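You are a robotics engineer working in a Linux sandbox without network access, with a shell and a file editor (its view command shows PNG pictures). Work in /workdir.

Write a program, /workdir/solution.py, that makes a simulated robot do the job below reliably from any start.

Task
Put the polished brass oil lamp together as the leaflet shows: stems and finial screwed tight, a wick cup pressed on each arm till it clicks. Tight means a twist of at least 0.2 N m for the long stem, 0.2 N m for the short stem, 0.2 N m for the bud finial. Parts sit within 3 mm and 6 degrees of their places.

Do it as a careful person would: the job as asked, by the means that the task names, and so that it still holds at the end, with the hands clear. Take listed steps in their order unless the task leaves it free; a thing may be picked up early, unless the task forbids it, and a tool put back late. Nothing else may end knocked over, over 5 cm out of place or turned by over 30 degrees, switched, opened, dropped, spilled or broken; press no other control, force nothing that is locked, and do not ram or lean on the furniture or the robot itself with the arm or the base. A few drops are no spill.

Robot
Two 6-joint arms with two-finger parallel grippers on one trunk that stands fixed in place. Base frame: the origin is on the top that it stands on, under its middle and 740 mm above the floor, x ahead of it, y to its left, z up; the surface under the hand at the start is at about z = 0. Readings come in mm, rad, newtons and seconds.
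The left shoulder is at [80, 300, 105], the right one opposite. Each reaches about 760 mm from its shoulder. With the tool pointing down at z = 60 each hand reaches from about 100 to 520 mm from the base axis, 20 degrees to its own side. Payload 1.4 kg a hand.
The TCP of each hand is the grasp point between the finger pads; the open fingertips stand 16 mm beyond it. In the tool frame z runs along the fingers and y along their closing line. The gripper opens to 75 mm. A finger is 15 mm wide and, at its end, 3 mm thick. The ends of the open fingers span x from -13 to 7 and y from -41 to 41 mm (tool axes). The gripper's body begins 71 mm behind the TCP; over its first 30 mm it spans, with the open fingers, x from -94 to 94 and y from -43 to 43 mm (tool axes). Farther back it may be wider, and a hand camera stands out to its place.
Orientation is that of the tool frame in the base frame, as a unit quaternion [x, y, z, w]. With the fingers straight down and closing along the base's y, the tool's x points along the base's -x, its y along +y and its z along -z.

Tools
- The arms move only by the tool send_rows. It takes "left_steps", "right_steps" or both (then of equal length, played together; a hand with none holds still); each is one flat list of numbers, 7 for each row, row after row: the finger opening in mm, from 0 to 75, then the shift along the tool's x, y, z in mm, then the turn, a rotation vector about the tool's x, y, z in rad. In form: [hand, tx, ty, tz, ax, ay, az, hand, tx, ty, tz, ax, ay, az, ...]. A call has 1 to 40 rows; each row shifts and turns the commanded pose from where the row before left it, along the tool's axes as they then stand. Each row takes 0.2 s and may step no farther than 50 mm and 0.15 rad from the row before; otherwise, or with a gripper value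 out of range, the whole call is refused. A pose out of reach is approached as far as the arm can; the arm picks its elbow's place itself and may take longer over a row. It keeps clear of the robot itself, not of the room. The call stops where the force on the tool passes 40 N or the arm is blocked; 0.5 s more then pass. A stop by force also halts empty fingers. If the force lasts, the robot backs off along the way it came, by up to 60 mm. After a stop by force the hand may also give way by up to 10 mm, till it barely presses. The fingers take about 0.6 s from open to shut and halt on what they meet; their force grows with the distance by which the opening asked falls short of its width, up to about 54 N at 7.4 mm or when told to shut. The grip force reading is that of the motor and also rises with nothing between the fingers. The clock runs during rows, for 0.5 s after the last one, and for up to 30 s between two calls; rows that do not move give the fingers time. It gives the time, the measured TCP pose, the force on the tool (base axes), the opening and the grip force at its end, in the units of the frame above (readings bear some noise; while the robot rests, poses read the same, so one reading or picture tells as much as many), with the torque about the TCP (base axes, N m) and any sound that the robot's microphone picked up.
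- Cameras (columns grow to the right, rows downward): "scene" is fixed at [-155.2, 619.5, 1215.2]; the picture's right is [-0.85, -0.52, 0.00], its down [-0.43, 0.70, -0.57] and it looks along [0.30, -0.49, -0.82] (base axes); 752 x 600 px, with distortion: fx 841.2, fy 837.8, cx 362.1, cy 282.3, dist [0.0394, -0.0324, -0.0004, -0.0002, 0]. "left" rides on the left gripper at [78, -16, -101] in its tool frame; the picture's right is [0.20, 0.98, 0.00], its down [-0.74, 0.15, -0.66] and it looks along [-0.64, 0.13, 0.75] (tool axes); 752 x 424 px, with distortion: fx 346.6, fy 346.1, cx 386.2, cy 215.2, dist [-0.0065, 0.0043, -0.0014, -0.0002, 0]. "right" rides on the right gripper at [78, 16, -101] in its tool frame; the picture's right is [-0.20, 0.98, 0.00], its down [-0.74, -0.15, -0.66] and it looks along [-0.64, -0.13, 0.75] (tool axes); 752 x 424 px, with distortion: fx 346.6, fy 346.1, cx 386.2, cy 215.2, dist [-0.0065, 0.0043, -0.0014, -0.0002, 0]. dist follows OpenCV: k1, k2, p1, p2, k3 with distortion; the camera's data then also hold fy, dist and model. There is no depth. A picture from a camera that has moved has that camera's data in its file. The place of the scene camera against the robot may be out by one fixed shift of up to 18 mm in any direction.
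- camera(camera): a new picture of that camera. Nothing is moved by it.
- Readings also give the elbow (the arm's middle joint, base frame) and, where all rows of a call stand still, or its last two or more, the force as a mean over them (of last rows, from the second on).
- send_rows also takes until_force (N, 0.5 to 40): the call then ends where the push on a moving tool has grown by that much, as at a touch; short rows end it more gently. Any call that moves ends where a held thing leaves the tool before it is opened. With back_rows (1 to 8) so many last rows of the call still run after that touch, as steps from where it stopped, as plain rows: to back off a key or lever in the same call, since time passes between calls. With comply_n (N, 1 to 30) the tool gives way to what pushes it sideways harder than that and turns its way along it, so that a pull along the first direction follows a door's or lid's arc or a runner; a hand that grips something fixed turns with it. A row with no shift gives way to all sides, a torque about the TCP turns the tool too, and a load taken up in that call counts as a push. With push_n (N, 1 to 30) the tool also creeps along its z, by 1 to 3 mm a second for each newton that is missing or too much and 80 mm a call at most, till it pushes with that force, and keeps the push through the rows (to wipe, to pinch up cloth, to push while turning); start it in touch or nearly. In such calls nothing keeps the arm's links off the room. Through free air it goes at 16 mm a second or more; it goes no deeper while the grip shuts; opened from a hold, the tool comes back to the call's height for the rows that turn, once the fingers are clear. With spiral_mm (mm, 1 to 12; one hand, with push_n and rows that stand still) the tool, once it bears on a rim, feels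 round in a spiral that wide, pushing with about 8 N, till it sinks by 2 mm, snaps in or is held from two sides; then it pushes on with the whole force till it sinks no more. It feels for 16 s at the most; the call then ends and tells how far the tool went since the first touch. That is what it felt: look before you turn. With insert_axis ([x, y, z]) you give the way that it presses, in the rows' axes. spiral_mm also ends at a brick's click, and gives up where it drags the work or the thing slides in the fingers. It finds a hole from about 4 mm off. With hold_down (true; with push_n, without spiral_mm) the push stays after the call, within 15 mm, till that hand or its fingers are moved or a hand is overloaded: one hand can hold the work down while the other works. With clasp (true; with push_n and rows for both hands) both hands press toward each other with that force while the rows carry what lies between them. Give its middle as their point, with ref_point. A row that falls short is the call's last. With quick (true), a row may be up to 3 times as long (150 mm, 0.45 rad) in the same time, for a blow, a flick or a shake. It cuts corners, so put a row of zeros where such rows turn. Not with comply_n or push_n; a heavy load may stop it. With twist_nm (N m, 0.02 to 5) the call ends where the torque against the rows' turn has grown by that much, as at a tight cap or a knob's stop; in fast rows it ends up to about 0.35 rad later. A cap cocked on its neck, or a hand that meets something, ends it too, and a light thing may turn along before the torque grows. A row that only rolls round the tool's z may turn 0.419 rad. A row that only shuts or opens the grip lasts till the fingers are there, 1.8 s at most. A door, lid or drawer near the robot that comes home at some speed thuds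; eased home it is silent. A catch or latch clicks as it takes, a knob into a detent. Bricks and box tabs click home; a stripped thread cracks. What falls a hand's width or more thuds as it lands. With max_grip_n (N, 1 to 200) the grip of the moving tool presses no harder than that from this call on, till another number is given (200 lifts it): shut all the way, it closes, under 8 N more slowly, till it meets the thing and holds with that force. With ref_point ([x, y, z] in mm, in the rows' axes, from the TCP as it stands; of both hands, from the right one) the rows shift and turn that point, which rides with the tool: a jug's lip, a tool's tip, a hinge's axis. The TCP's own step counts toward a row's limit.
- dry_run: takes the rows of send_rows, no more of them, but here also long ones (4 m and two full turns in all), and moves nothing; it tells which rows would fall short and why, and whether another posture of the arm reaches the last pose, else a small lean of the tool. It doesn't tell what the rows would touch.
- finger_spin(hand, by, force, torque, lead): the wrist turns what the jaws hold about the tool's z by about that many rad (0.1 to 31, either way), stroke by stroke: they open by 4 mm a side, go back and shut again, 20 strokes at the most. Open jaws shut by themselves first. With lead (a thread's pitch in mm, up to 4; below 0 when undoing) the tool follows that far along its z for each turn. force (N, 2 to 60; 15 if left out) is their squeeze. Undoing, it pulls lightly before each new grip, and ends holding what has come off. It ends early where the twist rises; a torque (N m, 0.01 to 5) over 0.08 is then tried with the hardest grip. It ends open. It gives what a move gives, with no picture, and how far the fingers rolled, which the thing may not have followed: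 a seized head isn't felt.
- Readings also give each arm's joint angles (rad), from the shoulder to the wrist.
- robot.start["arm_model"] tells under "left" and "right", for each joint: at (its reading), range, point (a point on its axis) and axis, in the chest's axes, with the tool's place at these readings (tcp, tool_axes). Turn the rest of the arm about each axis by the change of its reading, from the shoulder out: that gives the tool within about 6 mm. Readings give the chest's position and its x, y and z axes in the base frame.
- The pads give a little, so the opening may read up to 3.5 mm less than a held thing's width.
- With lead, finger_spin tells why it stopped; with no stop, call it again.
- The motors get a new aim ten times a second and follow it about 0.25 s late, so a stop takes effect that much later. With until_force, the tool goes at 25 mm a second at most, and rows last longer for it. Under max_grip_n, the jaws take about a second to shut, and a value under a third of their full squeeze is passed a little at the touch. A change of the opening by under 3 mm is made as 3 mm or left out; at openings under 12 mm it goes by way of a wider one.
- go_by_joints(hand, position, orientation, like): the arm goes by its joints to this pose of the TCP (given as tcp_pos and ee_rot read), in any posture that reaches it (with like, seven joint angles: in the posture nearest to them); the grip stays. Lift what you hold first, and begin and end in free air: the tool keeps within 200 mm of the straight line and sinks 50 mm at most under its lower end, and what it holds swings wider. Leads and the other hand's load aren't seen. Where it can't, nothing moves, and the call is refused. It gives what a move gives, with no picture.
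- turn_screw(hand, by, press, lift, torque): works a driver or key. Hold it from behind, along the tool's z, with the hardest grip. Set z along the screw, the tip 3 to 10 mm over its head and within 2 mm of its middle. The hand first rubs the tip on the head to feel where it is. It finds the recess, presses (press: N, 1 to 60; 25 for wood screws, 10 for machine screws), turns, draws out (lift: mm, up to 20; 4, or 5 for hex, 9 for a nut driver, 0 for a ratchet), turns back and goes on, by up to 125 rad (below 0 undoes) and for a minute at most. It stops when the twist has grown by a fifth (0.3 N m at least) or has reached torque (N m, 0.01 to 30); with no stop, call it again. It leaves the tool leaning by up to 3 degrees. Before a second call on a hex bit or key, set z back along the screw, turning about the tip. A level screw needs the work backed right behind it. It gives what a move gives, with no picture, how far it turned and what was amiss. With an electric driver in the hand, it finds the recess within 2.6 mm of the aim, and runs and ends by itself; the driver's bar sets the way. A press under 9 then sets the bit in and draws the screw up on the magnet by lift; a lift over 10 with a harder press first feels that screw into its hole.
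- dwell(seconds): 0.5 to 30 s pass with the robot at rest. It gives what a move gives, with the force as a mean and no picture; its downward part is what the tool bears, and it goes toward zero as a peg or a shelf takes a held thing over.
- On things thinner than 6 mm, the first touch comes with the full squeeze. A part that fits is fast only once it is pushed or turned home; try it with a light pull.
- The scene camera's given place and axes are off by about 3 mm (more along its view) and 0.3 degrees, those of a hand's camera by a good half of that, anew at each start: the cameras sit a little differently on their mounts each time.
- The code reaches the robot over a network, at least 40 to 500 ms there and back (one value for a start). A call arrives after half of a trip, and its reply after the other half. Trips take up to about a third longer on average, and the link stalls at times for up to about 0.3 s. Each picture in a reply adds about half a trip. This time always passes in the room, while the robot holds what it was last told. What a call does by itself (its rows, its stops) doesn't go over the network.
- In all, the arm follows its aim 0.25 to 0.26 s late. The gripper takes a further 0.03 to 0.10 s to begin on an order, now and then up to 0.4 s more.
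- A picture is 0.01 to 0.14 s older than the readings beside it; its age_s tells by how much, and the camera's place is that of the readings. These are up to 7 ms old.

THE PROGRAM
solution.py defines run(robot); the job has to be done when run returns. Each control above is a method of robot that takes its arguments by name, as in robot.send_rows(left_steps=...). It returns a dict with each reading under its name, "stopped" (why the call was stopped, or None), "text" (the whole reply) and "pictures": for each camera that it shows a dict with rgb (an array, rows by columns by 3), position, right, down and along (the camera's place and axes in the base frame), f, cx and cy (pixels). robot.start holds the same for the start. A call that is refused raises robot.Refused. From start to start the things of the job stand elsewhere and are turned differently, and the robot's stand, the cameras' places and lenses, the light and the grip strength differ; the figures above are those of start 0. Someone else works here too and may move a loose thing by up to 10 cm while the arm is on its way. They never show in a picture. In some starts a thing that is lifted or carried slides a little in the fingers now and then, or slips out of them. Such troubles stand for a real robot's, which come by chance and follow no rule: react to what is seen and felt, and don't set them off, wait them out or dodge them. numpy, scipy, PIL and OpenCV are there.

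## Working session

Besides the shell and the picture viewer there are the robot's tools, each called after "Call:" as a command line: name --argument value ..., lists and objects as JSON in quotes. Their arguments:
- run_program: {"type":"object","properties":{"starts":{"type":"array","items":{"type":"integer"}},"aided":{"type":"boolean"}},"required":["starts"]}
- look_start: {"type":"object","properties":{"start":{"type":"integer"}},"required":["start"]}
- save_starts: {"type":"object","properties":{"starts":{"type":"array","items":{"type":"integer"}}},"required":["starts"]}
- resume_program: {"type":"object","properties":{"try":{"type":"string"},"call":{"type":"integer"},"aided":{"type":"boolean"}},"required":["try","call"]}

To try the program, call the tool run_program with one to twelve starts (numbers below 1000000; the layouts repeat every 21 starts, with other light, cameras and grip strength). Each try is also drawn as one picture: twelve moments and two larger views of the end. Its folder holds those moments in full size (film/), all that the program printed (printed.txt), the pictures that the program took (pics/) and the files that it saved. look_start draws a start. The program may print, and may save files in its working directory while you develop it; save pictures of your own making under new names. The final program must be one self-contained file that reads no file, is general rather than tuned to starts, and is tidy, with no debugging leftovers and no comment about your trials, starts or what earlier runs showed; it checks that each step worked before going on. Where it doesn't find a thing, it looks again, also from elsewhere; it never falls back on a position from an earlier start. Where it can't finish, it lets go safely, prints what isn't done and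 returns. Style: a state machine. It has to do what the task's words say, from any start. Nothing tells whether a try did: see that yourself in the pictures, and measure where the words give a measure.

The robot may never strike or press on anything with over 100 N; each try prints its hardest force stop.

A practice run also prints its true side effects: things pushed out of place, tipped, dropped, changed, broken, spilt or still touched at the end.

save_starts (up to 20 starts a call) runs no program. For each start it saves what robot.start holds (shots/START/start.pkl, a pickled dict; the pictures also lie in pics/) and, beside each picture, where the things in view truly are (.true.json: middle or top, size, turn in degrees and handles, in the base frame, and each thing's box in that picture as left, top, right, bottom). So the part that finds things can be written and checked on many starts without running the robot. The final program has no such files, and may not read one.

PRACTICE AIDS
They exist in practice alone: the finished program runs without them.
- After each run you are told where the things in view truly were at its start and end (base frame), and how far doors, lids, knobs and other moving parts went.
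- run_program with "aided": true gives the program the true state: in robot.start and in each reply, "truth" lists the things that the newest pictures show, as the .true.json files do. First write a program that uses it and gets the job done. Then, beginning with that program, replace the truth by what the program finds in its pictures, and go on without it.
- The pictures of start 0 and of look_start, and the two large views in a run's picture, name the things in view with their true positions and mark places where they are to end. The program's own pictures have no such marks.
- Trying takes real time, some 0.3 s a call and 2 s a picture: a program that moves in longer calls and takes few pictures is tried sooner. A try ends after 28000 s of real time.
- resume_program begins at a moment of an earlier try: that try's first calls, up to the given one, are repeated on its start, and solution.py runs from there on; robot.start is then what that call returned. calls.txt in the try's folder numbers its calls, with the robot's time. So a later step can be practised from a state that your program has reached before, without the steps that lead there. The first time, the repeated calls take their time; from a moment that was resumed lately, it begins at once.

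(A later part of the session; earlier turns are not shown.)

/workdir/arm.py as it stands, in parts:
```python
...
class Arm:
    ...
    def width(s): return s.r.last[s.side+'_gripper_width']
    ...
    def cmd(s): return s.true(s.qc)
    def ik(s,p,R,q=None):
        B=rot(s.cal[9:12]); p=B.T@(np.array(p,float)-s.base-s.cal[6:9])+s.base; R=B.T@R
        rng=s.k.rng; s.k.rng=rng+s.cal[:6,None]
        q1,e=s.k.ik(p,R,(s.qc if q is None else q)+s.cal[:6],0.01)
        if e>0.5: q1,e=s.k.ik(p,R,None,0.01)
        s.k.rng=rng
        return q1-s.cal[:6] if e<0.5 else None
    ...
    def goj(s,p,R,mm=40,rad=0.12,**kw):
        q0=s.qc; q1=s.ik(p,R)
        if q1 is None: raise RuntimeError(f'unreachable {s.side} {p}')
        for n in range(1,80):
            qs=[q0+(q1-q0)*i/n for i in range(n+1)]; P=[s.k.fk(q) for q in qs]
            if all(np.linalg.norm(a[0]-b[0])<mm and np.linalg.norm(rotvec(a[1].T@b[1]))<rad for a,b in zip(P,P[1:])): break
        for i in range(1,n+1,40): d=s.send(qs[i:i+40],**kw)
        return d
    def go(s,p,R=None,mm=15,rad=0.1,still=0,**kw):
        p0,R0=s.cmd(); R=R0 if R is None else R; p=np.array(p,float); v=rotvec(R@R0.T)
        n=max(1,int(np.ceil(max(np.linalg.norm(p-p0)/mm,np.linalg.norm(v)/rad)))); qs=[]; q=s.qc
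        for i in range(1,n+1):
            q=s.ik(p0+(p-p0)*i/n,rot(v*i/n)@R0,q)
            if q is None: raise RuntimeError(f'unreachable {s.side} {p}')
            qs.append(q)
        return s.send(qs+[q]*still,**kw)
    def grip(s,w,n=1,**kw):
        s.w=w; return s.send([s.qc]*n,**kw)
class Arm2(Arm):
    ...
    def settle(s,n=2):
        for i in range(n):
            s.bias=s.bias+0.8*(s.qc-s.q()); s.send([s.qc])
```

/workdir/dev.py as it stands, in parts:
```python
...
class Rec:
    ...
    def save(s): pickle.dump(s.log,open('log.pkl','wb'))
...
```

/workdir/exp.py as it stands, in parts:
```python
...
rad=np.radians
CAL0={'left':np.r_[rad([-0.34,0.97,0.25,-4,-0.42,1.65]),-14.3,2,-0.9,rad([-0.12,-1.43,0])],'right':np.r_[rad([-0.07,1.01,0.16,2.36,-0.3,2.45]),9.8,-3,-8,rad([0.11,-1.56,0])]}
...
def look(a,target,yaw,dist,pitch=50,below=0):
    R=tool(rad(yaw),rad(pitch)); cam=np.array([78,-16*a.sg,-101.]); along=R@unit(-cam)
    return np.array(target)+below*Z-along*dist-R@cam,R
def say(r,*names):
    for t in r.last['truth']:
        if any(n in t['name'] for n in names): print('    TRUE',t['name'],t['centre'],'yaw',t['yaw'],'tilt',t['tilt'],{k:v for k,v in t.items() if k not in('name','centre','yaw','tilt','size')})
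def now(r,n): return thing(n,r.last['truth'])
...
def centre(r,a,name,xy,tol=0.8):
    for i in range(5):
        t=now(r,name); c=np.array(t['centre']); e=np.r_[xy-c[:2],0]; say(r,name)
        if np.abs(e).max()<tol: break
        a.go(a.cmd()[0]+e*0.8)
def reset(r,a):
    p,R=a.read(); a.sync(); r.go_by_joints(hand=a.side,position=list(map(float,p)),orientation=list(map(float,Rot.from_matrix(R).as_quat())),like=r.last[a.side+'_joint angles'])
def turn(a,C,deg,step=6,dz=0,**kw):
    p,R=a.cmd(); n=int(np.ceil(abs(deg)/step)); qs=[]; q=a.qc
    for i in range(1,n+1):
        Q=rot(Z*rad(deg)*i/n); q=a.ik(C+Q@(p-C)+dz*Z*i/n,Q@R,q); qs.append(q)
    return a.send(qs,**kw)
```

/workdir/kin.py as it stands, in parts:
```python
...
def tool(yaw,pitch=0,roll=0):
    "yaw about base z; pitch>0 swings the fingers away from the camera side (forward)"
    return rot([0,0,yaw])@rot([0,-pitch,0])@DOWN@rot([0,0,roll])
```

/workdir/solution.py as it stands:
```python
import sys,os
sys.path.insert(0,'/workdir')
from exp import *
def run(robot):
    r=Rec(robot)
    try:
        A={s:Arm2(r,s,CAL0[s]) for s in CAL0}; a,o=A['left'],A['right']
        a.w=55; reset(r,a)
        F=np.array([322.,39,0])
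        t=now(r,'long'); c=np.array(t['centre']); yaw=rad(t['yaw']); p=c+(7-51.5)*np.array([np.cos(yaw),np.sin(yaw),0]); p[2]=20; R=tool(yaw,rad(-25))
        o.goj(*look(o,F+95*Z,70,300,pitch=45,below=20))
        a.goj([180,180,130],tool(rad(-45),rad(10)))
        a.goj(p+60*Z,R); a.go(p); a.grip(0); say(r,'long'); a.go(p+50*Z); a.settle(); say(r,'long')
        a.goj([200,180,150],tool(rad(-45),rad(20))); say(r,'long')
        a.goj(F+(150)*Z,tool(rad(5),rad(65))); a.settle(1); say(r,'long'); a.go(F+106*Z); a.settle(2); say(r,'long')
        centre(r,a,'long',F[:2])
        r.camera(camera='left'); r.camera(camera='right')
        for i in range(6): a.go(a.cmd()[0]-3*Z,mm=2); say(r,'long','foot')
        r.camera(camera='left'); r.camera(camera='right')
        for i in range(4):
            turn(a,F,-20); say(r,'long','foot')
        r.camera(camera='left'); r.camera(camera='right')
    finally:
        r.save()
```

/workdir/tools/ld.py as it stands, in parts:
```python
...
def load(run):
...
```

Call:
resume_program --try "008_start0" --call 48 --aided true

```text
start 0: the program crashed; ended at 96 s after 16 calls; force stops 0; side effects: none; picture: runs/011_start0/film.png
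truly, at the start (base frame, mm): lamp foot middle [322.0, 39.0, 46.0], turned -5.0 degrees; wide drip dish middle [280.0, 282.0, 10.0], turned -4.0 degrees; large bead middle [391.0, 246.0, 14.0], turned 72.0 degrees; five-armed ring middle [468.0, -250.0, 12.0], turned -15.0 degrees; small bead middle [521.0, 40.0, 10.0], turned 86.0 degrees; small star dish middle [494.0, 138.0, 11.0], turned 105.0 degrees; long stem middle [86.0, 106.0, 14.0], turned -46.0 degrees; short stem middle [291.0, -87.0, 13.0], turned -163.0 degrees; bud finial middle [456.0, -431.0, 13.0], turned -61.0 degrees; wick cup middle [321.0, -250.0, 11.0], turned 125.0 degrees; wick cup middle [146.0, -51.0, 11.0], turned 23.0 degrees; wick cup middle [225.0, -223.0, 11.0], turned -63.0 degrees; wick cup middle [366.0, -472.0, 11.0], turned 112.0 degrees; wick cup middle [299.0, -389.0, 11.0], turned 164.0 degrees; leaflet middle [689.0, -51.0, 133.0], turned -88.0 degrees
truly, at the end (base frame, mm): lamp foot middle [322.0, 39.0, 46.0], turned -5.0 degrees; wide drip dish middle [322.0, 39.0, 44.0], turned -44.0 degrees; large bead middle [322.0, 39.0, 68.0], turned 36.0 degrees; five-armed ring middle [468.0, -250.0, 12.0], turned -15.0 degrees; small bead middle [521.0, 40.0, 10.0], turned 86.0 degrees; small star dish middle [494.0, 138.0, 11.0], turned 105.0 degrees; long stem middle [128.0, 91.0, 14.0], turned -142.0 degrees; short stem middle [291.0, -87.0, 13.0], turned -163.0 degrees; bud finial middle [456.0, -431.0, 13.0], turned -61.0 degrees; wick cup middle [321.0, -250.0, 11.0], turned 125.0 degrees; wick cup middle [146.0, -51.0, 11.0], turned 23.0 degrees; wick cup middle [225.0, -223.0, 11.0], turned -63.0 degrees; wick cup middle [366.0, -472.0, 11.0], turned 112.0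 degrees; wick cup middle [299.0, -389.0, 11.0], turned 164.0 degrees; leaflet middle [689.0, -51.0, 133.0], turned -88.0 degrees
at [ 56.3 136.3  65. ] err [ 1.2 -1.7 -5. ] [-0.2 -0.5 -0. ] F [-0.7, 0.7, -3.7] [0.01, 0.03, 0.08] w 28.9 53.7
8 l 81.5 at [ 55.3 138.3  69.4] err [ 0.2  0.3 -0.6] [-0.3 -0.4 -0.4] F [-0.4, 3.7, -2.8] [0.02, 0.02, -0.07] w 28.9 53.9
9 l 82.5 at [ 56.5 137.2  69.9] err [ 1.4 -0.8 -0.1] [-0.5 -0.3 -0.1] F [-0.2, 0.3, -1.9] [0.04, 0.03, -0.01] w 28.9 53.8
    TRUE long stem [88.0, 105.0, 63.0] yaw -83.0 tilt 91 {'foot_top_z': [47.0, 79.0]}
10 l 84.4 at [143.8 149.1 114.3] err [-56.2 -30.9 -35.7] [ 8.3 16.6 -2. ] F [1.4, -0.8, 0.4] [-0.02, 0.03, 0.0] w 0.0 39.4 stopped in row 5 (left hand): the held thing left the tool; the commanded pose is now the measured one
   SYNC
    TRUE long stem [127.0, 90.0, 14.0] yaw -134.0 tilt 94 {'foot_top_z': [-8.0, 36.0]}
11 l 88.1 at [320.9  39.6 150.4] err [-1.1  0.6  0.4] [ 0.   0.2 -0.3] F [0.1, -2.0, 0.1] [0.01, 0.05, -0.05] w 0.0 39.4
12 l 89.4 at [322.   39.1 149.5] err [ 0.   0.1 -0.4] [ 0.3 -0.   0.2] F [0.7, 3.3, -1.2] [-0.03, 0.06, -0.04] w 0.0 39.2
    TRUE long stem [128.0, 91.0, 14.0] yaw -142.0 tilt 92 {'foot_top_z': [-5.0, 33.0]}
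13 l 90.8 at [323.4  39.1 107.1] err [1.4 0.1 1.1] [-0.3 -0.2  0.4] F [-0.7, 0.4, 1.4] [0.04, 0.0, 0.02] w 0.0 39.9
14 l 91.9 at [322.2  38.7 106.1] err [ 0.2 -0.3  0.1] [ 0.  -0.1 -0. ] F [0.3, 0.2, 1.2] [0.04, 0.04, 0.05] w 0.0 39.6
15 l 93.0 at [321.9  39.4 105.1] err [-0.1  0.4 -0.9] [ 0.2 -0.  -0. ] F [0.5, -0.3, 0.3] [0.03, -0.02, 0.01] w 0.0 39.8
    TRUE long stem [128.0, 91.0, 14.0] yaw -142.0 tilt 92 {'foot_top_z': [-5.0, 33.0]}
    TRUE long stem [128.0, 91.0, 14.0] yaw -142.0 tilt 92 {'foot_top_z': [-5.0, 33.0]}
16 l 96.1 at [474.   -2.3 104.1] err [-3.2  0.3 -1.9] [0.1 0.1 0. ] F [-3.1, 2.4, 0.2] [-0.04, -0.03, 0.03] w 0.0 39.4
    TRUE long stem [128.0, 91.0, 14.0] yaw -142.0 tilt 92 {'foot_top_z': [-5.0, 33.0]}
Traceback (most recent call last):
  File "solution.py", line 16, in run
    centre(r,a,'long',F[:2])
    ~~~~~~^^^^^^^^^^^^^^^^^^
  File "/workdir/exp.py", line 28, in centre
    a.go(a.cmd()[0]+e*0.8)
    ~~~~^^^^^^^^^^^^^^^^^^
  File "/workdir/arm.py", line 54, in go
    if q is None: raise RuntimeError(f'unreachable {s.side} {p}')
                  ^^^^^^^^^^^^^^^^^^^^^^^^^^^^^^^^^^^^^^^^^^^^^^^
RuntimeError: unreachable left [632.4 -44.2 106. ]
```

```bash
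cd /workdir
ls runs/011_start0/film; head -12 runs/011_start0/printed.txt | cut -c1-200
```

```text
00_67s.png
01_73s.png
02_73s.png
03_79s.png
04_79s.png
05_84s.png
06_84s.png
07_91s.png
08_91s.png
09_96s.png
10_96s.png
11_96s.png
2 r 71.3 at [ 245.7 -109.2  139.8] err [1.4 3.  3.1] [ 0.7 -0.5 -0.2] F [0.8, 1.1, 0.6] [-0.01, 0.01, -0.05] w 75.0 0.2
3 l 73.3 at [180.  180.6 129.9] err [-0.   0.6 -0.1] [-0.2 -0.1 -0.2] F [1.7, -0.2, 1.5] [-0.05, 0.03, -0.02] w 54.7 0.1
4 l 75.4 at [ 54.3 137.9  79.4] err [-0.7 -0.1 -0.6] [-0.2 -0.3 -0.2] F [0.5, 0.6, 1.7] [0.05, -0.01, 0.0] w 54.7 0.1
5 l 77.2 at [ 54.4 138.3  22.1] err [-0.7  0.3  2.1] [-0.1 -0.1  0. ] F [-0.6, -0.4, 0.8] [0.02, -0.03, -0.01] w 54.7 0.1
6 l 78.7 at [ 54.1 139.   21.5] err [-1.   0.9  1.5] [ 0.3 -0.2 -0. ] F [0.6, 0.5, 0.0] [-0.01, -0.02, 0.03] w 28.9 54.3
    TRUE long stem [86.0, 106.0, 14.0] yaw -81.0 tilt 92 {'foot_top_z': [-3.0, 31.0]}
7 l 80.4 at [ 56.3 136.3  65. ] err [ 1.2 -1.7 -5. ] [-0.2 -0.5 -0. ] F [-0.7, 0.7, -3.7] [0.01, 0.03, 0.08] w 28.9 53.7
8 l 81.5 at [ 55.3 138.3  69.4] err [ 0.2  0.3 -0.6] [-0.3 -0.4 -0.4] F [-0.4, 3.7, -2.8] [0.02, 0.02, -0.07] w 28.9 53.9
9 l 82.5 at [ 56.5 137.2  69.9] err [ 1.4 -0.8 -0.1] [-0.5 -0.3 -0.1] F [-0.2, 0.3, -1.9] [0.04, 0.03, -0.01] w 28.9 53.8
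    TRUE long stem [88.0, 105.0, 63.0] yaw -83.0 tilt 91 {'foot_top_z': [47.0, 79.0]}
10 l 84.4 at [143.8 149.1 114.3] err [-56.2 -30.9 -35.7] [ 8.3 16.6 -2. ] F [1.4, -0.8, 0.4] [-0.02, 0.03, 0.0] w 0.0 39.4 stopped in row 5 (left hand): the held thing left the tool; the commanded pos
   SYNC
```

View /workdir/runs/011_start0/film.png

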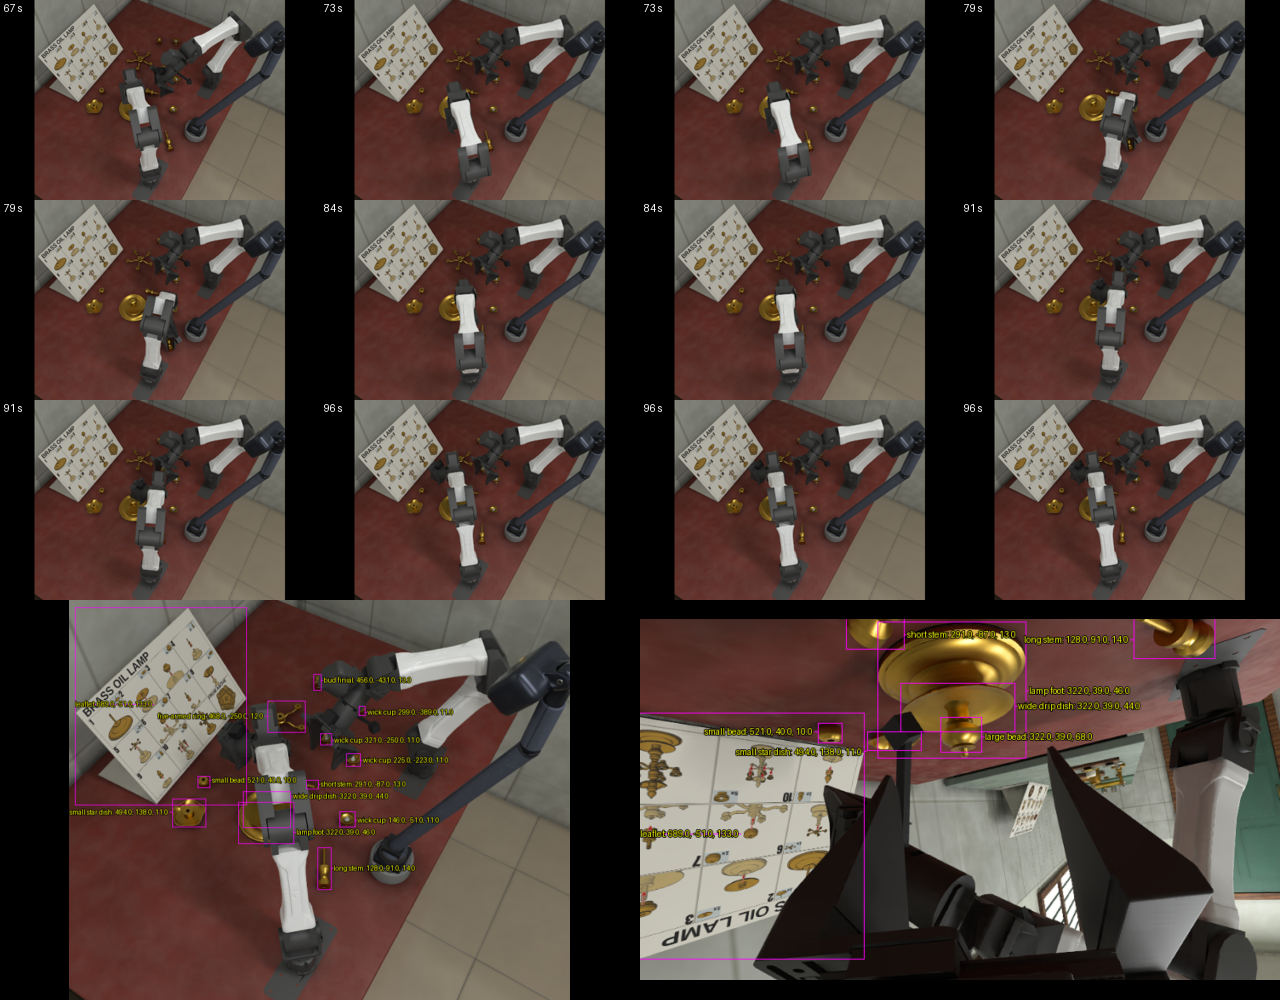

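```bash
cd /workdir && sed -i "s/yaw=rad(t\['yaw'\]); p=c+(7/yaw=rad(-57); p=c+(7/; s/p\[2\]=20/p[2]=18/; /o.goj/d; /a.goj(\[180,180,130\]/d" solution.py && cat solution.py | sed -n 6,14p
```

```text
    try:
        A={s:Arm2(r,s,CAL0[s]) for s in CAL0}; a,o=A['left'],A['right']
        a.w=55; reset(r,a)
        F=np.array([322.,39,0])
        t=now(r,'long'); c=np.array(t['centre']); yaw=rad(-57); p=c+(7-51.5)*np.array([np.cos(yaw),np.sin(yaw),0]); p[2]=18; R=tool(yaw,rad(-25))
        a.goj(p+60*Z,R); a.go(p); a.grip(0); say(r,'long'); a.go(p+50*Z); a.settle(); say(r,'long')
        a.goj([200,180,150],tool(rad(-45),rad(20))); say(r,'long')
        a.goj(F+(150)*Z,tool(rad(5),rad(65))); a.settle(1); say(r,'long'); a.go(F+106*Z); a.settle(2); say(r,'long')
        centre(r,a,'long',F[:2])
```

Call:
resume_program --try "011_start0" --call 58 --aided true

```text
start 0: the program crashed; ended at 110 s after 14 calls; force stops 0; side effects: none; picture: runs/012_start0/film.png
truly, at the start (base frame, mm): lamp foot middle [322.0, 39.0, 46.0], turned -5.0 degrees; wide drip dish middle [280.0, 282.0, 10.0], turned -4.0 degrees; large bead middle [391.0, 246.0, 14.0], turned 72.0 degrees; five-armed ring middle [468.0, -250.0, 12.0], turned -15.0 degrees; small bead middle [521.0, 40.0, 10.0], turned 86.0 degrees; small star dish middle [494.0, 138.0, 11.0], turned 105.0 degrees; long stem middle [86.0, 106.0, 14.0], turned -46.0 degrees; short stem middle [291.0, -87.0, 13.0], turned -163.0 degrees; bud finial middle [456.0, -431.0, 13.0], turned -61.0 degrees; wick cup middle [321.0, -250.0, 11.0], turned 125.0 degrees; wick cup middle [146.0, -51.0, 11.0], turned 23.0 degrees; wick cup middle [225.0, -223.0, 11.0], turned -63.0 degrees; wick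 cup middle [366.0, -472.0, 11.0], turned 112.0 degrees; wick cup middle [299.0, -389.0, 11.0], turned 164.0 degrees; leaflet middle [689.0, -51.0, 133.0], turned -88.0 degrees
truly, at the end (base frame, mm): lamp foot middle [322.0, 39.0, 46.0], turned -5.0 degrees; wide drip dish middle [322.0, 39.0, 44.0], turned -44.0 degrees; large bead middle [322.0, 39.0, 68.0], turned 36.0 degrees; five-armed ring middle [468.0, -250.0, 12.0], turned -15.0 degrees; small bead middle [521.0, 40.0, 10.0], turned 86.0 degrees; small star dish middle [494.0, 138.0, 11.0], turned 105.0 degrees; long stem middle [46.0, 49.0, 14.0], turned 53.0 degrees; short stem middle [291.0, -87.0, 13.0], turned -163.0 degrees; bud finial middle [456.0, -431.0, 13.0], turned -61.0 degrees; wick cup middle [321.0, -250.0, 11.0], turned 125.0 degrees; wick cup middle [146.0, -51.0, 11.0], turned 23.0 degrees; wick cup middle [225.0, -223.0, 11.0], turned -63.0 degrees; wick cup middle [366.0, -472.0, 11.0], turned 112.0 degrees; wick cup middle [299.0, -389.0, 11.0], turned 164.0 degrees; leaflet middle [689.0, -51.0, 133.0], turned -88.0 degrees
0.4, 3.6] [-0.01, 0.07, 0.05] w 0.0 40.6
    TRUE long stem [61.0, 69.0, 15.0] yaw 53.0 tilt 90 {'foot_top_z': [-2.0, 31.0]}
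5 l 92.6 at [27.9 96.  61. ] err [-2.8 -2.3 -7. ] [-0.7  0.2 -0.2] F [2.0, -1.9, 0.2] [-0.09, -0.01, -0.02] w 0.0 40.5
6 l 93.8 at [30.4 98.4 65.3] err [-0.3  0.1 -2.7] [-0.2 -0.1 -0.2] F [-0.4, 0.6, -2.2] [-0.06, -0.01, 0.01] w 0.0 40.8
7 l 94.9 at [30.5 98.8 67.1] err [-0.2  0.5 -0.9] [-0.1 -0.1 -0.1] F [0.2, -0.5, -0.6] [0.01, 0.02, 0.01] w 0.0 40.7
    TRUE long stem [46.0, 49.0, 14.0] yaw 53.0 tilt 92 {'foot_top_z': [-7.0, 35.0]}
8 l 97.4 at [196.7 180.5 147.4] err [-3.3  0.5 -2.6] [-0.4  0.1  0. ] F [-0.3, -1.5, 2.0] [0.03, -0.01, 0.05] w 0.0 40.9
    TRUE long stem [46.0, 49.0, 14.0] yaw 53.0 tilt 92 {'foot_top_z': [-7.0, 35.0]}
9 l 100.8 at [322.7  41.7 150.4] err [0.7 2.7 0.4] [-0.1  0.1  0.1] F [1.0, -2.5, 0.6] [-0.02, 0.07, -0.06] w 0.0 41.1
10 l 101.9 at [322.4  40.2 149.1] err [ 0.4  1.2 -0.9] [-0.2  0.1  0. ] F [1.3, 0.1, 0.4] [-0.01, 0.01, -0.02] w 0.0 40.5
    TRUE long stem [46.0, 49.0, 14.0] yaw 53.0 tilt 92 {'foot_top_z': [-7.0, 35.0]}
11 l 103.5 at [323.   38.  105.3] err [ 1.  -1.  -0.7] [-0.2 -0.   0. ] F [0.2, -0.9, 1.5] [0.07, 0.06, 0.0] w 0.0 40.6
12 l 104.6 at [322.8  37.8 105.1] err [ 0.8 -1.2 -0.9] [-0.3  0.  -0. ] F [0.6, -0.2, 0.3] [-0.01, 0.01, 0.0] w 0.0 40.6
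13 l 105.7 at [321.   39.5 104.6] err [-1.   0.5 -1.4] [ 0.3  0.1 -0.1] F [0.6, -1.2, 1.1] [0.0, -0.01, 0.01] w 0.0 40.6
    TRUE long stem [46.0, 49.0, 14.0] yaw 53.0 tilt 92 {'foot_top_z': [-7.0, 35.0]}
    TRUE long stem [46.0, 49.0, 14.0] yaw 53.0 tilt 92 {'foot_top_z': [-7.0, 35.0]}
14 l 109.6 at [539.9  30.5 107.5] err [-2.9 -0.5  1.5] [0.2 0.6 0.5] F [-3.7, 4.0, -0.8] [-0.01, -0.02, 0.02] w 0.0 40.3
    TRUE long stem [46.0, 49.0, 14.0] yaw 53.0 tilt 92 {'foot_top_z': [-7.0, 35.0]}
Traceback (most recent call last):
  File "solution.py", line 14, in run
    centre(r,a,'long',F[:2])
    ~~~~~~^^^^^^^^^^^^^^^^^^
  File "/workdir/exp.py", line 28, in centre
    a.go(a.cmd()[0]+e*0.8)
    ~~~~^^^^^^^^^^^^^^^^^^
  File "/workdir/arm.py", line 54, in go
    if q is None: raise RuntimeError(f'unreachable {s.side} {p}')
                  ^^^^^^^^^^^^^^^^^^^^^^^^^^^^^^^^^^^^^^^^^^^^^^^
RuntimeError: unreachable left [763.6  23.  106. ]
```

```bash
cd /workdir && head -8 runs/012_start0/printed.txt | cut -c1-220; cat > solution.py <<'E'
import sys,os
sys.path.insert(0,'/workdir')
from exp import *
def run(robot):
    r=Rec(robot)
    try:
        A={s:Arm2(r,s,CAL0[s]) for s in CAL0}; a,o=A['left'],A['right']
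        a.w=55; reset(r,a)
        F=np.array([322.,39,0])
        t=now(r,'long'); c=np.array(t['centre']); yaw=rad(t['yaw']); p=c+(6-51.5)*np.array([np.cos(yaw),np.sin(yaw),0]); p[2]=18; R=tool(yaw,rad(-22))
        o.goj(*look(o,F+95*Z,70,300,pitch=45,below=20))
        a.goj([180,180,130],tool(rad(-45),rad(10)))
        a.goj(p+60*Z,R); a.go(p); a.grip(0); say(r,'long'); r.camera(camera='left'); a.go(p+50*Z); a.settle(); say(r,'long')
        a.goj([200,180,150],tool(rad(-45),rad(20))); say(r,'long'); assert a.width()>5
        a.goj(F+(150)*Z,tool(rad(5),rad(68))); a.settle(1); say(r,'long'); a.go(F+106*Z); a.settle(2); say(r,'long')
        assert a.width()>5
        centre(r,a,'long',F[:2])
        r.camera(camera='left'); r.camera(camera='right')
        for i in range(6): a.go(a.cmd()[0]-3*Z,mm=2); say(r,'long','foot')
        r.camera(camera='left'); r.camera(camera='right')
        for i in range(4):
            turn(a,F,-20); say(r,'long','foot')
        r.camera(camera='left'); r.camera(camera='right')
    finally:
        r.save()
E
```

```text
2 l 88.5 at [31.1 99.2 78.3] err [0.3 0.9 0.3] [-0.2 -0.3  0. ] F [0.3, 3.6, -1.0] [-0.04, 0.01, 0.02] w 55.1 0.0
3 l 90.2 at [ 31.5 102.1  40.5] err [ 0.7  3.8 22.5] [1.1 0.2 0.4] F [2.1, -0.3, 3.9] [-0.17, 0.14, 0.16] w 54.9 0.0 left hand out of reach, approached as far as the arm can: row 4 (row 4: the arm would meet the robot's 
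   SYNC
4 l 91.2 at [ 24.2 103.4  42.7] err [-7.3  1.3  2.2] [0.4 2.  0.8] F [0.3, -0.4, 3.6] [-0.01, 0.07, 0.05] w 0.0 40.6
    TRUE long stem [61.0, 69.0, 15.0] yaw 53.0 tilt 90 {'foot_top_z': [-2.0, 31.0]}
5 l 92.6 at [27.9 96.  61. ] err [-2.8 -2.3 -7. ] [-0.7  0.2 -0.2] F [2.0, -1.9, 0.2] [-0.09, -0.01, -0.02] w 0.0 40.5
6 l 93.8 at [30.4 98.4 65.3] err [-0.3  0.1 -2.7] [-0.2 -0.1 -0.2] F [-0.4, 0.6, -2.2] [-0.06, -0.01, 0.01] w 0.0 40.8
7 l 94.9 at [30.5 98.8 67.1] err [-0.2  0.5 -0.9] [-0.1 -0.1 -0.1] F [0.2, -0.5, -0.6] [0.01, 0.02, 0.01] w 0.0 40.7
```

Call:
resume_program --try "008_start0" --call 48 --aided true

```text
start 0: the program ran to its end; ended at 116 s after 36 calls; force stops 0; side effects: lp stem is still touched; picture: runs/013_start0/film.png
truly, at the start (base frame, mm): lamp foot middle [322.0, 39.0, 46.0], turned -5.0 degrees; wide drip dish middle [280.0, 282.0, 10.0], turned -4.0 degrees; large bead middle [391.0, 246.0, 14.0], turned 72.0 degrees; five-armed ring middle [468.0, -250.0, 12.0], turned -15.0 degrees; small bead middle [521.0, 40.0, 10.0], turned 86.0 degrees; small star dish middle [494.0, 138.0, 11.0], turned 105.0 degrees; long stem middle [86.0, 106.0, 14.0], turned -46.0 degrees; short stem middle [291.0, -87.0, 13.0], turned -163.0 degrees; bud finial middle [456.0, -431.0, 13.0], turned -61.0 degrees; wick cup middle [321.0, -250.0, 11.0], turned 125.0 degrees; wick cup middle [146.0, -51.0, 11.0], turned 23.0 degrees; wick cup middle [225.0, -223.0, 11.0], turned -63.0 degrees; wick cup middle [366.0, -472.0, 11.0], turned 112.0 degrees; wick cup middle [299.0, -389.0, 11.0], turned 164.0 degrees; leaflet middle [689.0, -51.0, 133.0], turned -88.0 degrees
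truly, at the end (base frame, mm): lamp foot middle [322.0, 39.0, 46.0], turned -5.0 degrees; wide drip dish middle [322.0, 39.0, 44.0], turned -44.0 degrees; large bead middle [322.0, 39.0, 68.0], turned 36.0 degrees; five-armed ring middle [468.0, -250.0, 12.0], turned -15.0 degrees; small bead middle [521.0, 40.0, 10.0], turned 86.0 degrees; small star dish middle [494.0, 138.0, 11.0], turned 105.0 degrees; long stem middle [322.0, 39.0, 137.0], turned 108.0 degrees; short stem middle [291.0, -87.0, 13.0], turned -163.0 degrees; bud finial middle [456.0, -431.0, 13.0], turned -61.0 degrees; wick cup middle [321.0, -250.0, 11.0], turned 125.0 degrees; wick cup middle [146.0, -51.0, 11.0], turned 23.0 degrees; wick cup middle [225.0, -223.0, 11.0], turned -63.0 degrees; wick cup middle [366.0, -472.0, 11.0], turned 112.0 degrees; wick cup middle [299.0, -389.0, 11.0], turned 164.0 degrees; leaflet middle [689.0, -51.0, 133.0], turned -88.0 degrees
ot [322.0, 39.0, 46.0] yaw -5.0 tilt 0 {'foot_top_z': [0.0, 91.0]}
    TRUE long stem [321.0, 40.0, 146.0] yaw -173.0 tilt 5 {'foot_top_z': [93.0, 199.0]}
25 l 102.9 at [310.9  38.8  99. ] err [0.1 0.6 2. ] [-0.2 -0.3  0.1] F [-0.2, -0.7, -1.7] [0.01, 0.04, 0.01] w 28.9 54.2
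    TRUE lamp foot [322.0, 39.0, 46.0] yaw -5.0 tilt 0 {'foot_top_z': [0.0, 91.0]}
    TRUE long stem [321.0, 40.0, 144.0] yaw -173.0 tilt 5 {'foot_top_z': [91.0, 196.0]}
26 l 104.3 at [312.3  38.8  98.4] err [1.5 0.6 4.4] [-0.6 -0.6  0.5] F [-1.5, -0.3, 1.6] [0.03, 0.09, -0.02] w 28.9 54.2
    TRUE lamp foot [322.0, 39.0, 46.0] yaw -5.0 tilt 0 {'foot_top_z': [0.0, 91.0]}
    TRUE long stem [322.0, 40.0, 143.0] yaw -173.0 tilt 5 {'foot_top_z': [90.0, 196.0]}
27 l 105.6 at [312.3  37.3  98.4] err [ 1.6 -1.   7.4] [-1.  -1.   0.4] F [0.1, -0.2, 0.9] [0.01, 0.07, -0.07] w 28.9 54.1
    TRUE lamp foot [322.0, 39.0, 46.0] yaw -5.0 tilt 0 {'foot_top_z': [0.0, 91.0]}
    TRUE long stem [322.0, 39.0, 143.0] yaw -173.0 tilt 5 {'foot_top_z': [90.0, 196.0]}
28 l 106.8 at [313.5  36.8  98.3] err [ 2.7 -1.5 10.3] [-1.5 -1.6  0.8] F [-0.5, 1.0, 0.9] [0.01, 0.07, -0.03] w 28.9 54.0
    TRUE lamp foot [322.0, 39.0, 46.0] yaw -5.0 tilt 0 {'foot_top_z': [0.0, 91.0]}
    TRUE long stem [323.0, 39.0, 143.0] yaw -173.0 tilt 5 {'foot_top_z': [90.0, 196.0]}
31 l 109.8 at [314.6  41.6  98.4] err [ 3.4 -0.5 10.4] [-1.4 -1.7  1.5] F [-3.2, 1.2, 1.1] [0.04, 0.04, 0.03] w 28.9 54.2
    TRUE lamp foot [322.0, 39.0, 46.0] yaw -5.0 tilt 0 {'foot_top_z': [0.0, 91.0]}
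    TRUE long stem [322.0, 39.0, 143.0] yaw 168.0 tilt 4 {'foot_top_z': [90.0, 196.0]}
32 l 111.5 at [318.1  44.4  98. ] err [ 5.2 -1.2 10. ] [-1.8 -1.9  1.7] F [3.0, -3.9, -1.2] [0.07, 0.03, 0.05] w 28.9 53.7
    TRUE lamp foot [322.0, 39.0, 46.0] yaw -5.0 tilt 0 {'foot_top_z': [0.0, 91.0]}
    TRUE long stem [325.0, 39.0, 141.0] yaw 148.0 tilt 4 {'foot_top_z': [88.0, 193.0]}
33 l 113.2 at [319.   46.1  93.6] err [ 3.3 -2.2  5.6] [-0.8 -1.2  1.1] F [0.7, -4.1, -3.0] [0.06, 0.07, 0.09] w 28.9 53.8
    TRUE lamp foot [322.0, 39.0, 46.0] yaw -5.0 tilt 0 {'foot_top_z': [0.0, 91.0]}
    TRUE long stem [322.0, 39.0, 137.0] yaw 128.0 tilt 0 {'foot_top_z': [86.0, 189.0]}
34 l 115.0 at [321.5  47.6  93.6] err [ 2.2 -2.4  5.5] [-0.5 -0.9  1. ] F [-3.6, -0.2, -0.8] [-0.05, 0.04, 0.06] w 28.9 53.8
    TRUE lamp foot [322.0, 39.0, 46.0] yaw -5.0 tilt 0 {'foot_top_z': [0.0, 91.0]}
    TRUE long stem [322.0, 39.0, 137.0] yaw 108.0 tilt 0 {'foot_top_z': [86.0, 189.0]}
```

```bash
cd /workdir && tail -2 runs/013_start0/calls.txt; python - <<'E'
from exp import *
class R: last=pickle.load(open('shots/0/start.pkl','rb'))
a=Arm(R,'left',CAL0['left'])
for z in (92,185,245):
 for p in (0,15,25,35,45,55,70,90):
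  ok=[y for y in range(-200,120,10) if a.ik([322,39,z],tool(rad(y),rad(p))) is not None]
  print(z,p,ok[:1],ok[-1:],len(ok))
E
cat > solution.py <<'E'
import sys,os
sys.path.insert(0,'/workdir')
from exp import *
def s2(r): print('      ',[(t['name'][:6],t['centre'],t['yaw'],t['tilt']) for t in r.last['truth'] if t['name'] in('lamp foot','long stem','large bead')])
def run(robot):
    r=Rec(robot)
    try:
        A={s:Arm2(r,s,CAL0[s]) for s in CAL0}; a,o=A['left'],A['right']
        a.w=0; reset(r,a)
        F=np.array([322.,39,0])
        a.grip(50); s2(r)
        a.go(F+92*Z,tool(rad(-75),rad(55)),mm=5); s2(r); turn(a,F,85); 
        for k in range(12):
            a.grip(0); 
            for i in range(2): turn(a,F,-55); s2(r)
            a.grip(50); turn(a,F,110,8,quiet=True)
            if abs(now(r,'foot')['yaw']+5)>20: break
    finally:
        r.save()
E
```

```text
83 115.4 s camera
84 116.0 s camera
92 0 [-160] [80] 25
92 15 [-150] [70] 23
92 25 [-140] [50] 20
92 35 [-130] [50] 19
92 45 [-130] [40] 18
92 55 [-120] [40] 17
92 70 [-120] [30] 16
92 90 [-100] [10] 12
185 0 [] [] 0
185 15 [-70] [-10] 7
185 25 [-100] [10] 12
185 35 [-110] [20] 14
185 45 [-110] [20] 14
185 55 [-110] [20] 14
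185 70 [-110] [20] 14
185 90 [-100] [10] 12
245 0 [] [] 0
245 15 [] [] 0
245 25 [-60] [-30] 4
245 35 [-90] [0] 10
245 45 [-100] [10] 12
245 55 [-100] [20] 13
245 70 [-100] [20] 13
245 90 [-100] [10] 12
```

Call:
resume_program --try "013_start0" --call 82 --aided true

```text
start 0: the program ran to its end; ended at 272 s after 64 calls; force stops 0; side effects: none; picture: runs/014_start0/film.png
truly, at the start (base frame, mm): lamp foot middle [322.0, 39.0, 46.0], turned -5.0 degrees; wide drip dish middle [280.0, 282.0, 10.0], turned -4.0 degrees; large bead middle [391.0, 246.0, 14.0], turned 72.0 degrees; five-armed ring middle [468.0, -250.0, 12.0], turned -15.0 degrees; small bead middle [521.0, 40.0, 10.0], turned 86.0 degrees; small star dish middle [494.0, 138.0, 11.0], turned 105.0 degrees; long stem middle [86.0, 106.0, 14.0], turned -46.0 degrees; short stem middle [291.0, -87.0, 13.0], turned -163.0 degrees; bud finial middle [456.0, -431.0, 13.0], turned -61.0 degrees; wick cup middle [321.0, -250.0, 11.0], turned 125.0 degrees; wick cup middle [146.0, -51.0, 11.0], turned 23.0 degrees; wick cup middle [225.0, -223.0, 11.0], turned -63.0 degrees; wick cup middle [366.0, -472.0, 11.0], turned 112.0 degrees; wick cup middle [299.0, -389.0, 11.0], turned 164.0 degrees; leaflet middle [689.0, -51.0, 133.0], turned -88.0 degrees
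truly, at the end (base frame, mm): lamp foot middle [323.0, 46.0, 46.0], turned -14.0 degrees; wide drip dish middle [324.0, 46.0, 44.0], turned -53.0 degrees; large bead middle [323.0, 46.0, 68.0], turned 26.0 degrees; five-armed ring middle [468.0, -250.0, 12.0], turned -15.0 degrees; small bead middle [521.0, 40.0, 10.0], turned 86.0 degrees; small star dish middle [494.0, 138.0, 11.0], turned 105.0 degrees; long stem middle [323.0, 46.0, 133.0], turned 126.0 degrees; short stem middle [291.0, -87.0, 13.0], turned -163.0 degrees; bud finial middle [456.0, -431.0, 13.0], turned -61.0 degrees; wick cup middle [321.0, -250.0, 11.0], turned 125.0 degrees; wick cup middle [146.0, -51.0, 11.0], turned 23.0 degrees; wick cup middle [225.0, -223.0, 11.0], turned -63.0 degrees; wick cup middle [366.0, -472.0, 11.0], turned 112.0 degrees; wick cup middle [299.0, -389.0, 11.0], turned 164.0 degrees; leaflet middle [689.0, -51.0, 133.0], turned -88.0 degrees
), ('large ', [321.0, 39.0, 68.0], 35.0, 0), ('long s', [321.0, 39.0, 134.0], -139.0, 0)]
48 l 229.9 at [322.8  39.2  92. ] err [ 0.6  0.1 -0.2] [ 0.1 -0.2 -0.2] F [-1.1, 0.8, -0.9] [0.01, -0.06, -0.02] w 50.4 0.1
50 l 235.3 at [323.3  39.8  91.6] err [ 1.5  0.7 -0.5] [-0.5  0.2 -0. ] F [-0.1, 1.3, 0.5] [-0.17, -0.05, -0.05] w 28.7 53.3
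51 l 238.4 at [324.5  38.7  92.7] err [ 2.5 -0.6  0.6] [0.3 0.  0.4] F [-1.1, -0.1, 0.4] [-0.05, -0.04, 0.05] w 28.5 52.8
       [('lamp f', [321.0, 39.0, 46.0], -5.0, 0), ('large ', [321.0, 39.0, 68.0], 35.0, 0), ('long s', [321.0, 39.0, 134.0], 168.0, 0)]
52 l 241.3 at [324.8  40.8  92.4] err [2.6 1.6 0.2] [0.7 0.4 1.6] F [-2.7, -1.6, 0.0] [0.11, -0.06, 0.44] w 29.3 53.6
       [('lamp f', [323.0, 42.0, 46.0], -9.0, 0), ('large ', [323.0, 42.0, 68.0], 31.0, 0), ('long s', [323.0, 42.0, 133.0], 130.0, 0)]
53 l 242.6 at [324.3  40.3  92.1] err [ 2.1  1.1 -0. ] [ 0.6 -0.4  0.7] F [-1.5, 0.7, -0.8] [0.01, -0.01, 0.06] w 50.2 0.0
55 l 248.1 at [322.6  42.   92. ] err [ 0.8  2.8 -0.2] [0.1 0.3 0.2] F [0.1, 0.2, -0.2] [0.03, 0.06, -0.04] w 29.3 53.8
56 l 251.1 at [326.8  39.4  93.4] err [4.9 0.1 1.3] [-0.5 -0.4  1.5] F [2.3, -2.6, 0.5] [0.01, 0.07, 0.17] w 28.7 50.2
       [('lamp f', [323.0, 42.0, 46.0], -9.0, 0), ('large ', [323.0, 42.0, 68.0], 31.0, 0), ('long s', [323.0, 42.0, 133.0], 130.0, 0)]
57 l 253.9 at [323.   33.8  93.6] err [ 0.8 -5.4  1.5] [-1.2 -0.5 -0.3] F [-2.9, -2.9, 0.4] [-0.28, -0.29, 0.38] w 27.6 44.0
       [('lamp f', [323.0, 44.0, 46.0], -11.0, 0), ('large ', [323.0, 44.0, 68.0], 28.0, 0), ('long s', [323.0, 44.0, 133.0], 128.0, 0)]
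58 l 255.6 at [320.4  35.7  92.8] err [-1.8 -3.5  0.7] [-0.7  0.5 -0.3] F [-1.8, -0.5, -0.7] [-0.03, -0.03, 0.02] w 50.5 0.0
60 l 261.0 at [322.   43.5  91.8] err [ 0.2  4.4 -0.4] [1.  0.4 0.2] F [0.4, 1.3, 0.8] [-0.11, 0.02, -0.07] w 29.3 54.1
61 l 263.9 at [326.7  41.5  94. ] err [4.8 2.2 1.8] [-0.  -0.4  1.4] F [0.4, -0.8, -0.5] [-0.04, 0.05, 0.17] w 28.9 50.7
       [('lamp f', [323.0, 44.0, 46.0], -12.0, 0), ('large ', [323.0, 44.0, 68.0], 28.0, 0), ('long s', [323.0, 44.0, 133.0], 128.0, 0)]
62 l 266.8 at [323.5  35.3  94.1] err [ 1.3 -3.9  2. ] [-1.1 -0.5 -0.3] F [-4.1, 0.5, -0.4] [-0.56, -0.3, 0.47] w 27.6 44.3
       [('lamp f', [323.0, 46.0, 46.0], -14.0, 0), ('large ', [323.0, 46.0, 68.0], 26.0, 0), ('long s', [323.0, 46.0, 133.0], 126.0, 0)]
63 l 268.1 at [322.   36.5  93.1] err [-0.2 -2.7  0.9] [-0.8 -0.  -0.3] F [-0.6, -0.3, 0.5] [-0.05, -0.05, -0.03] w 50.5 0.0
```

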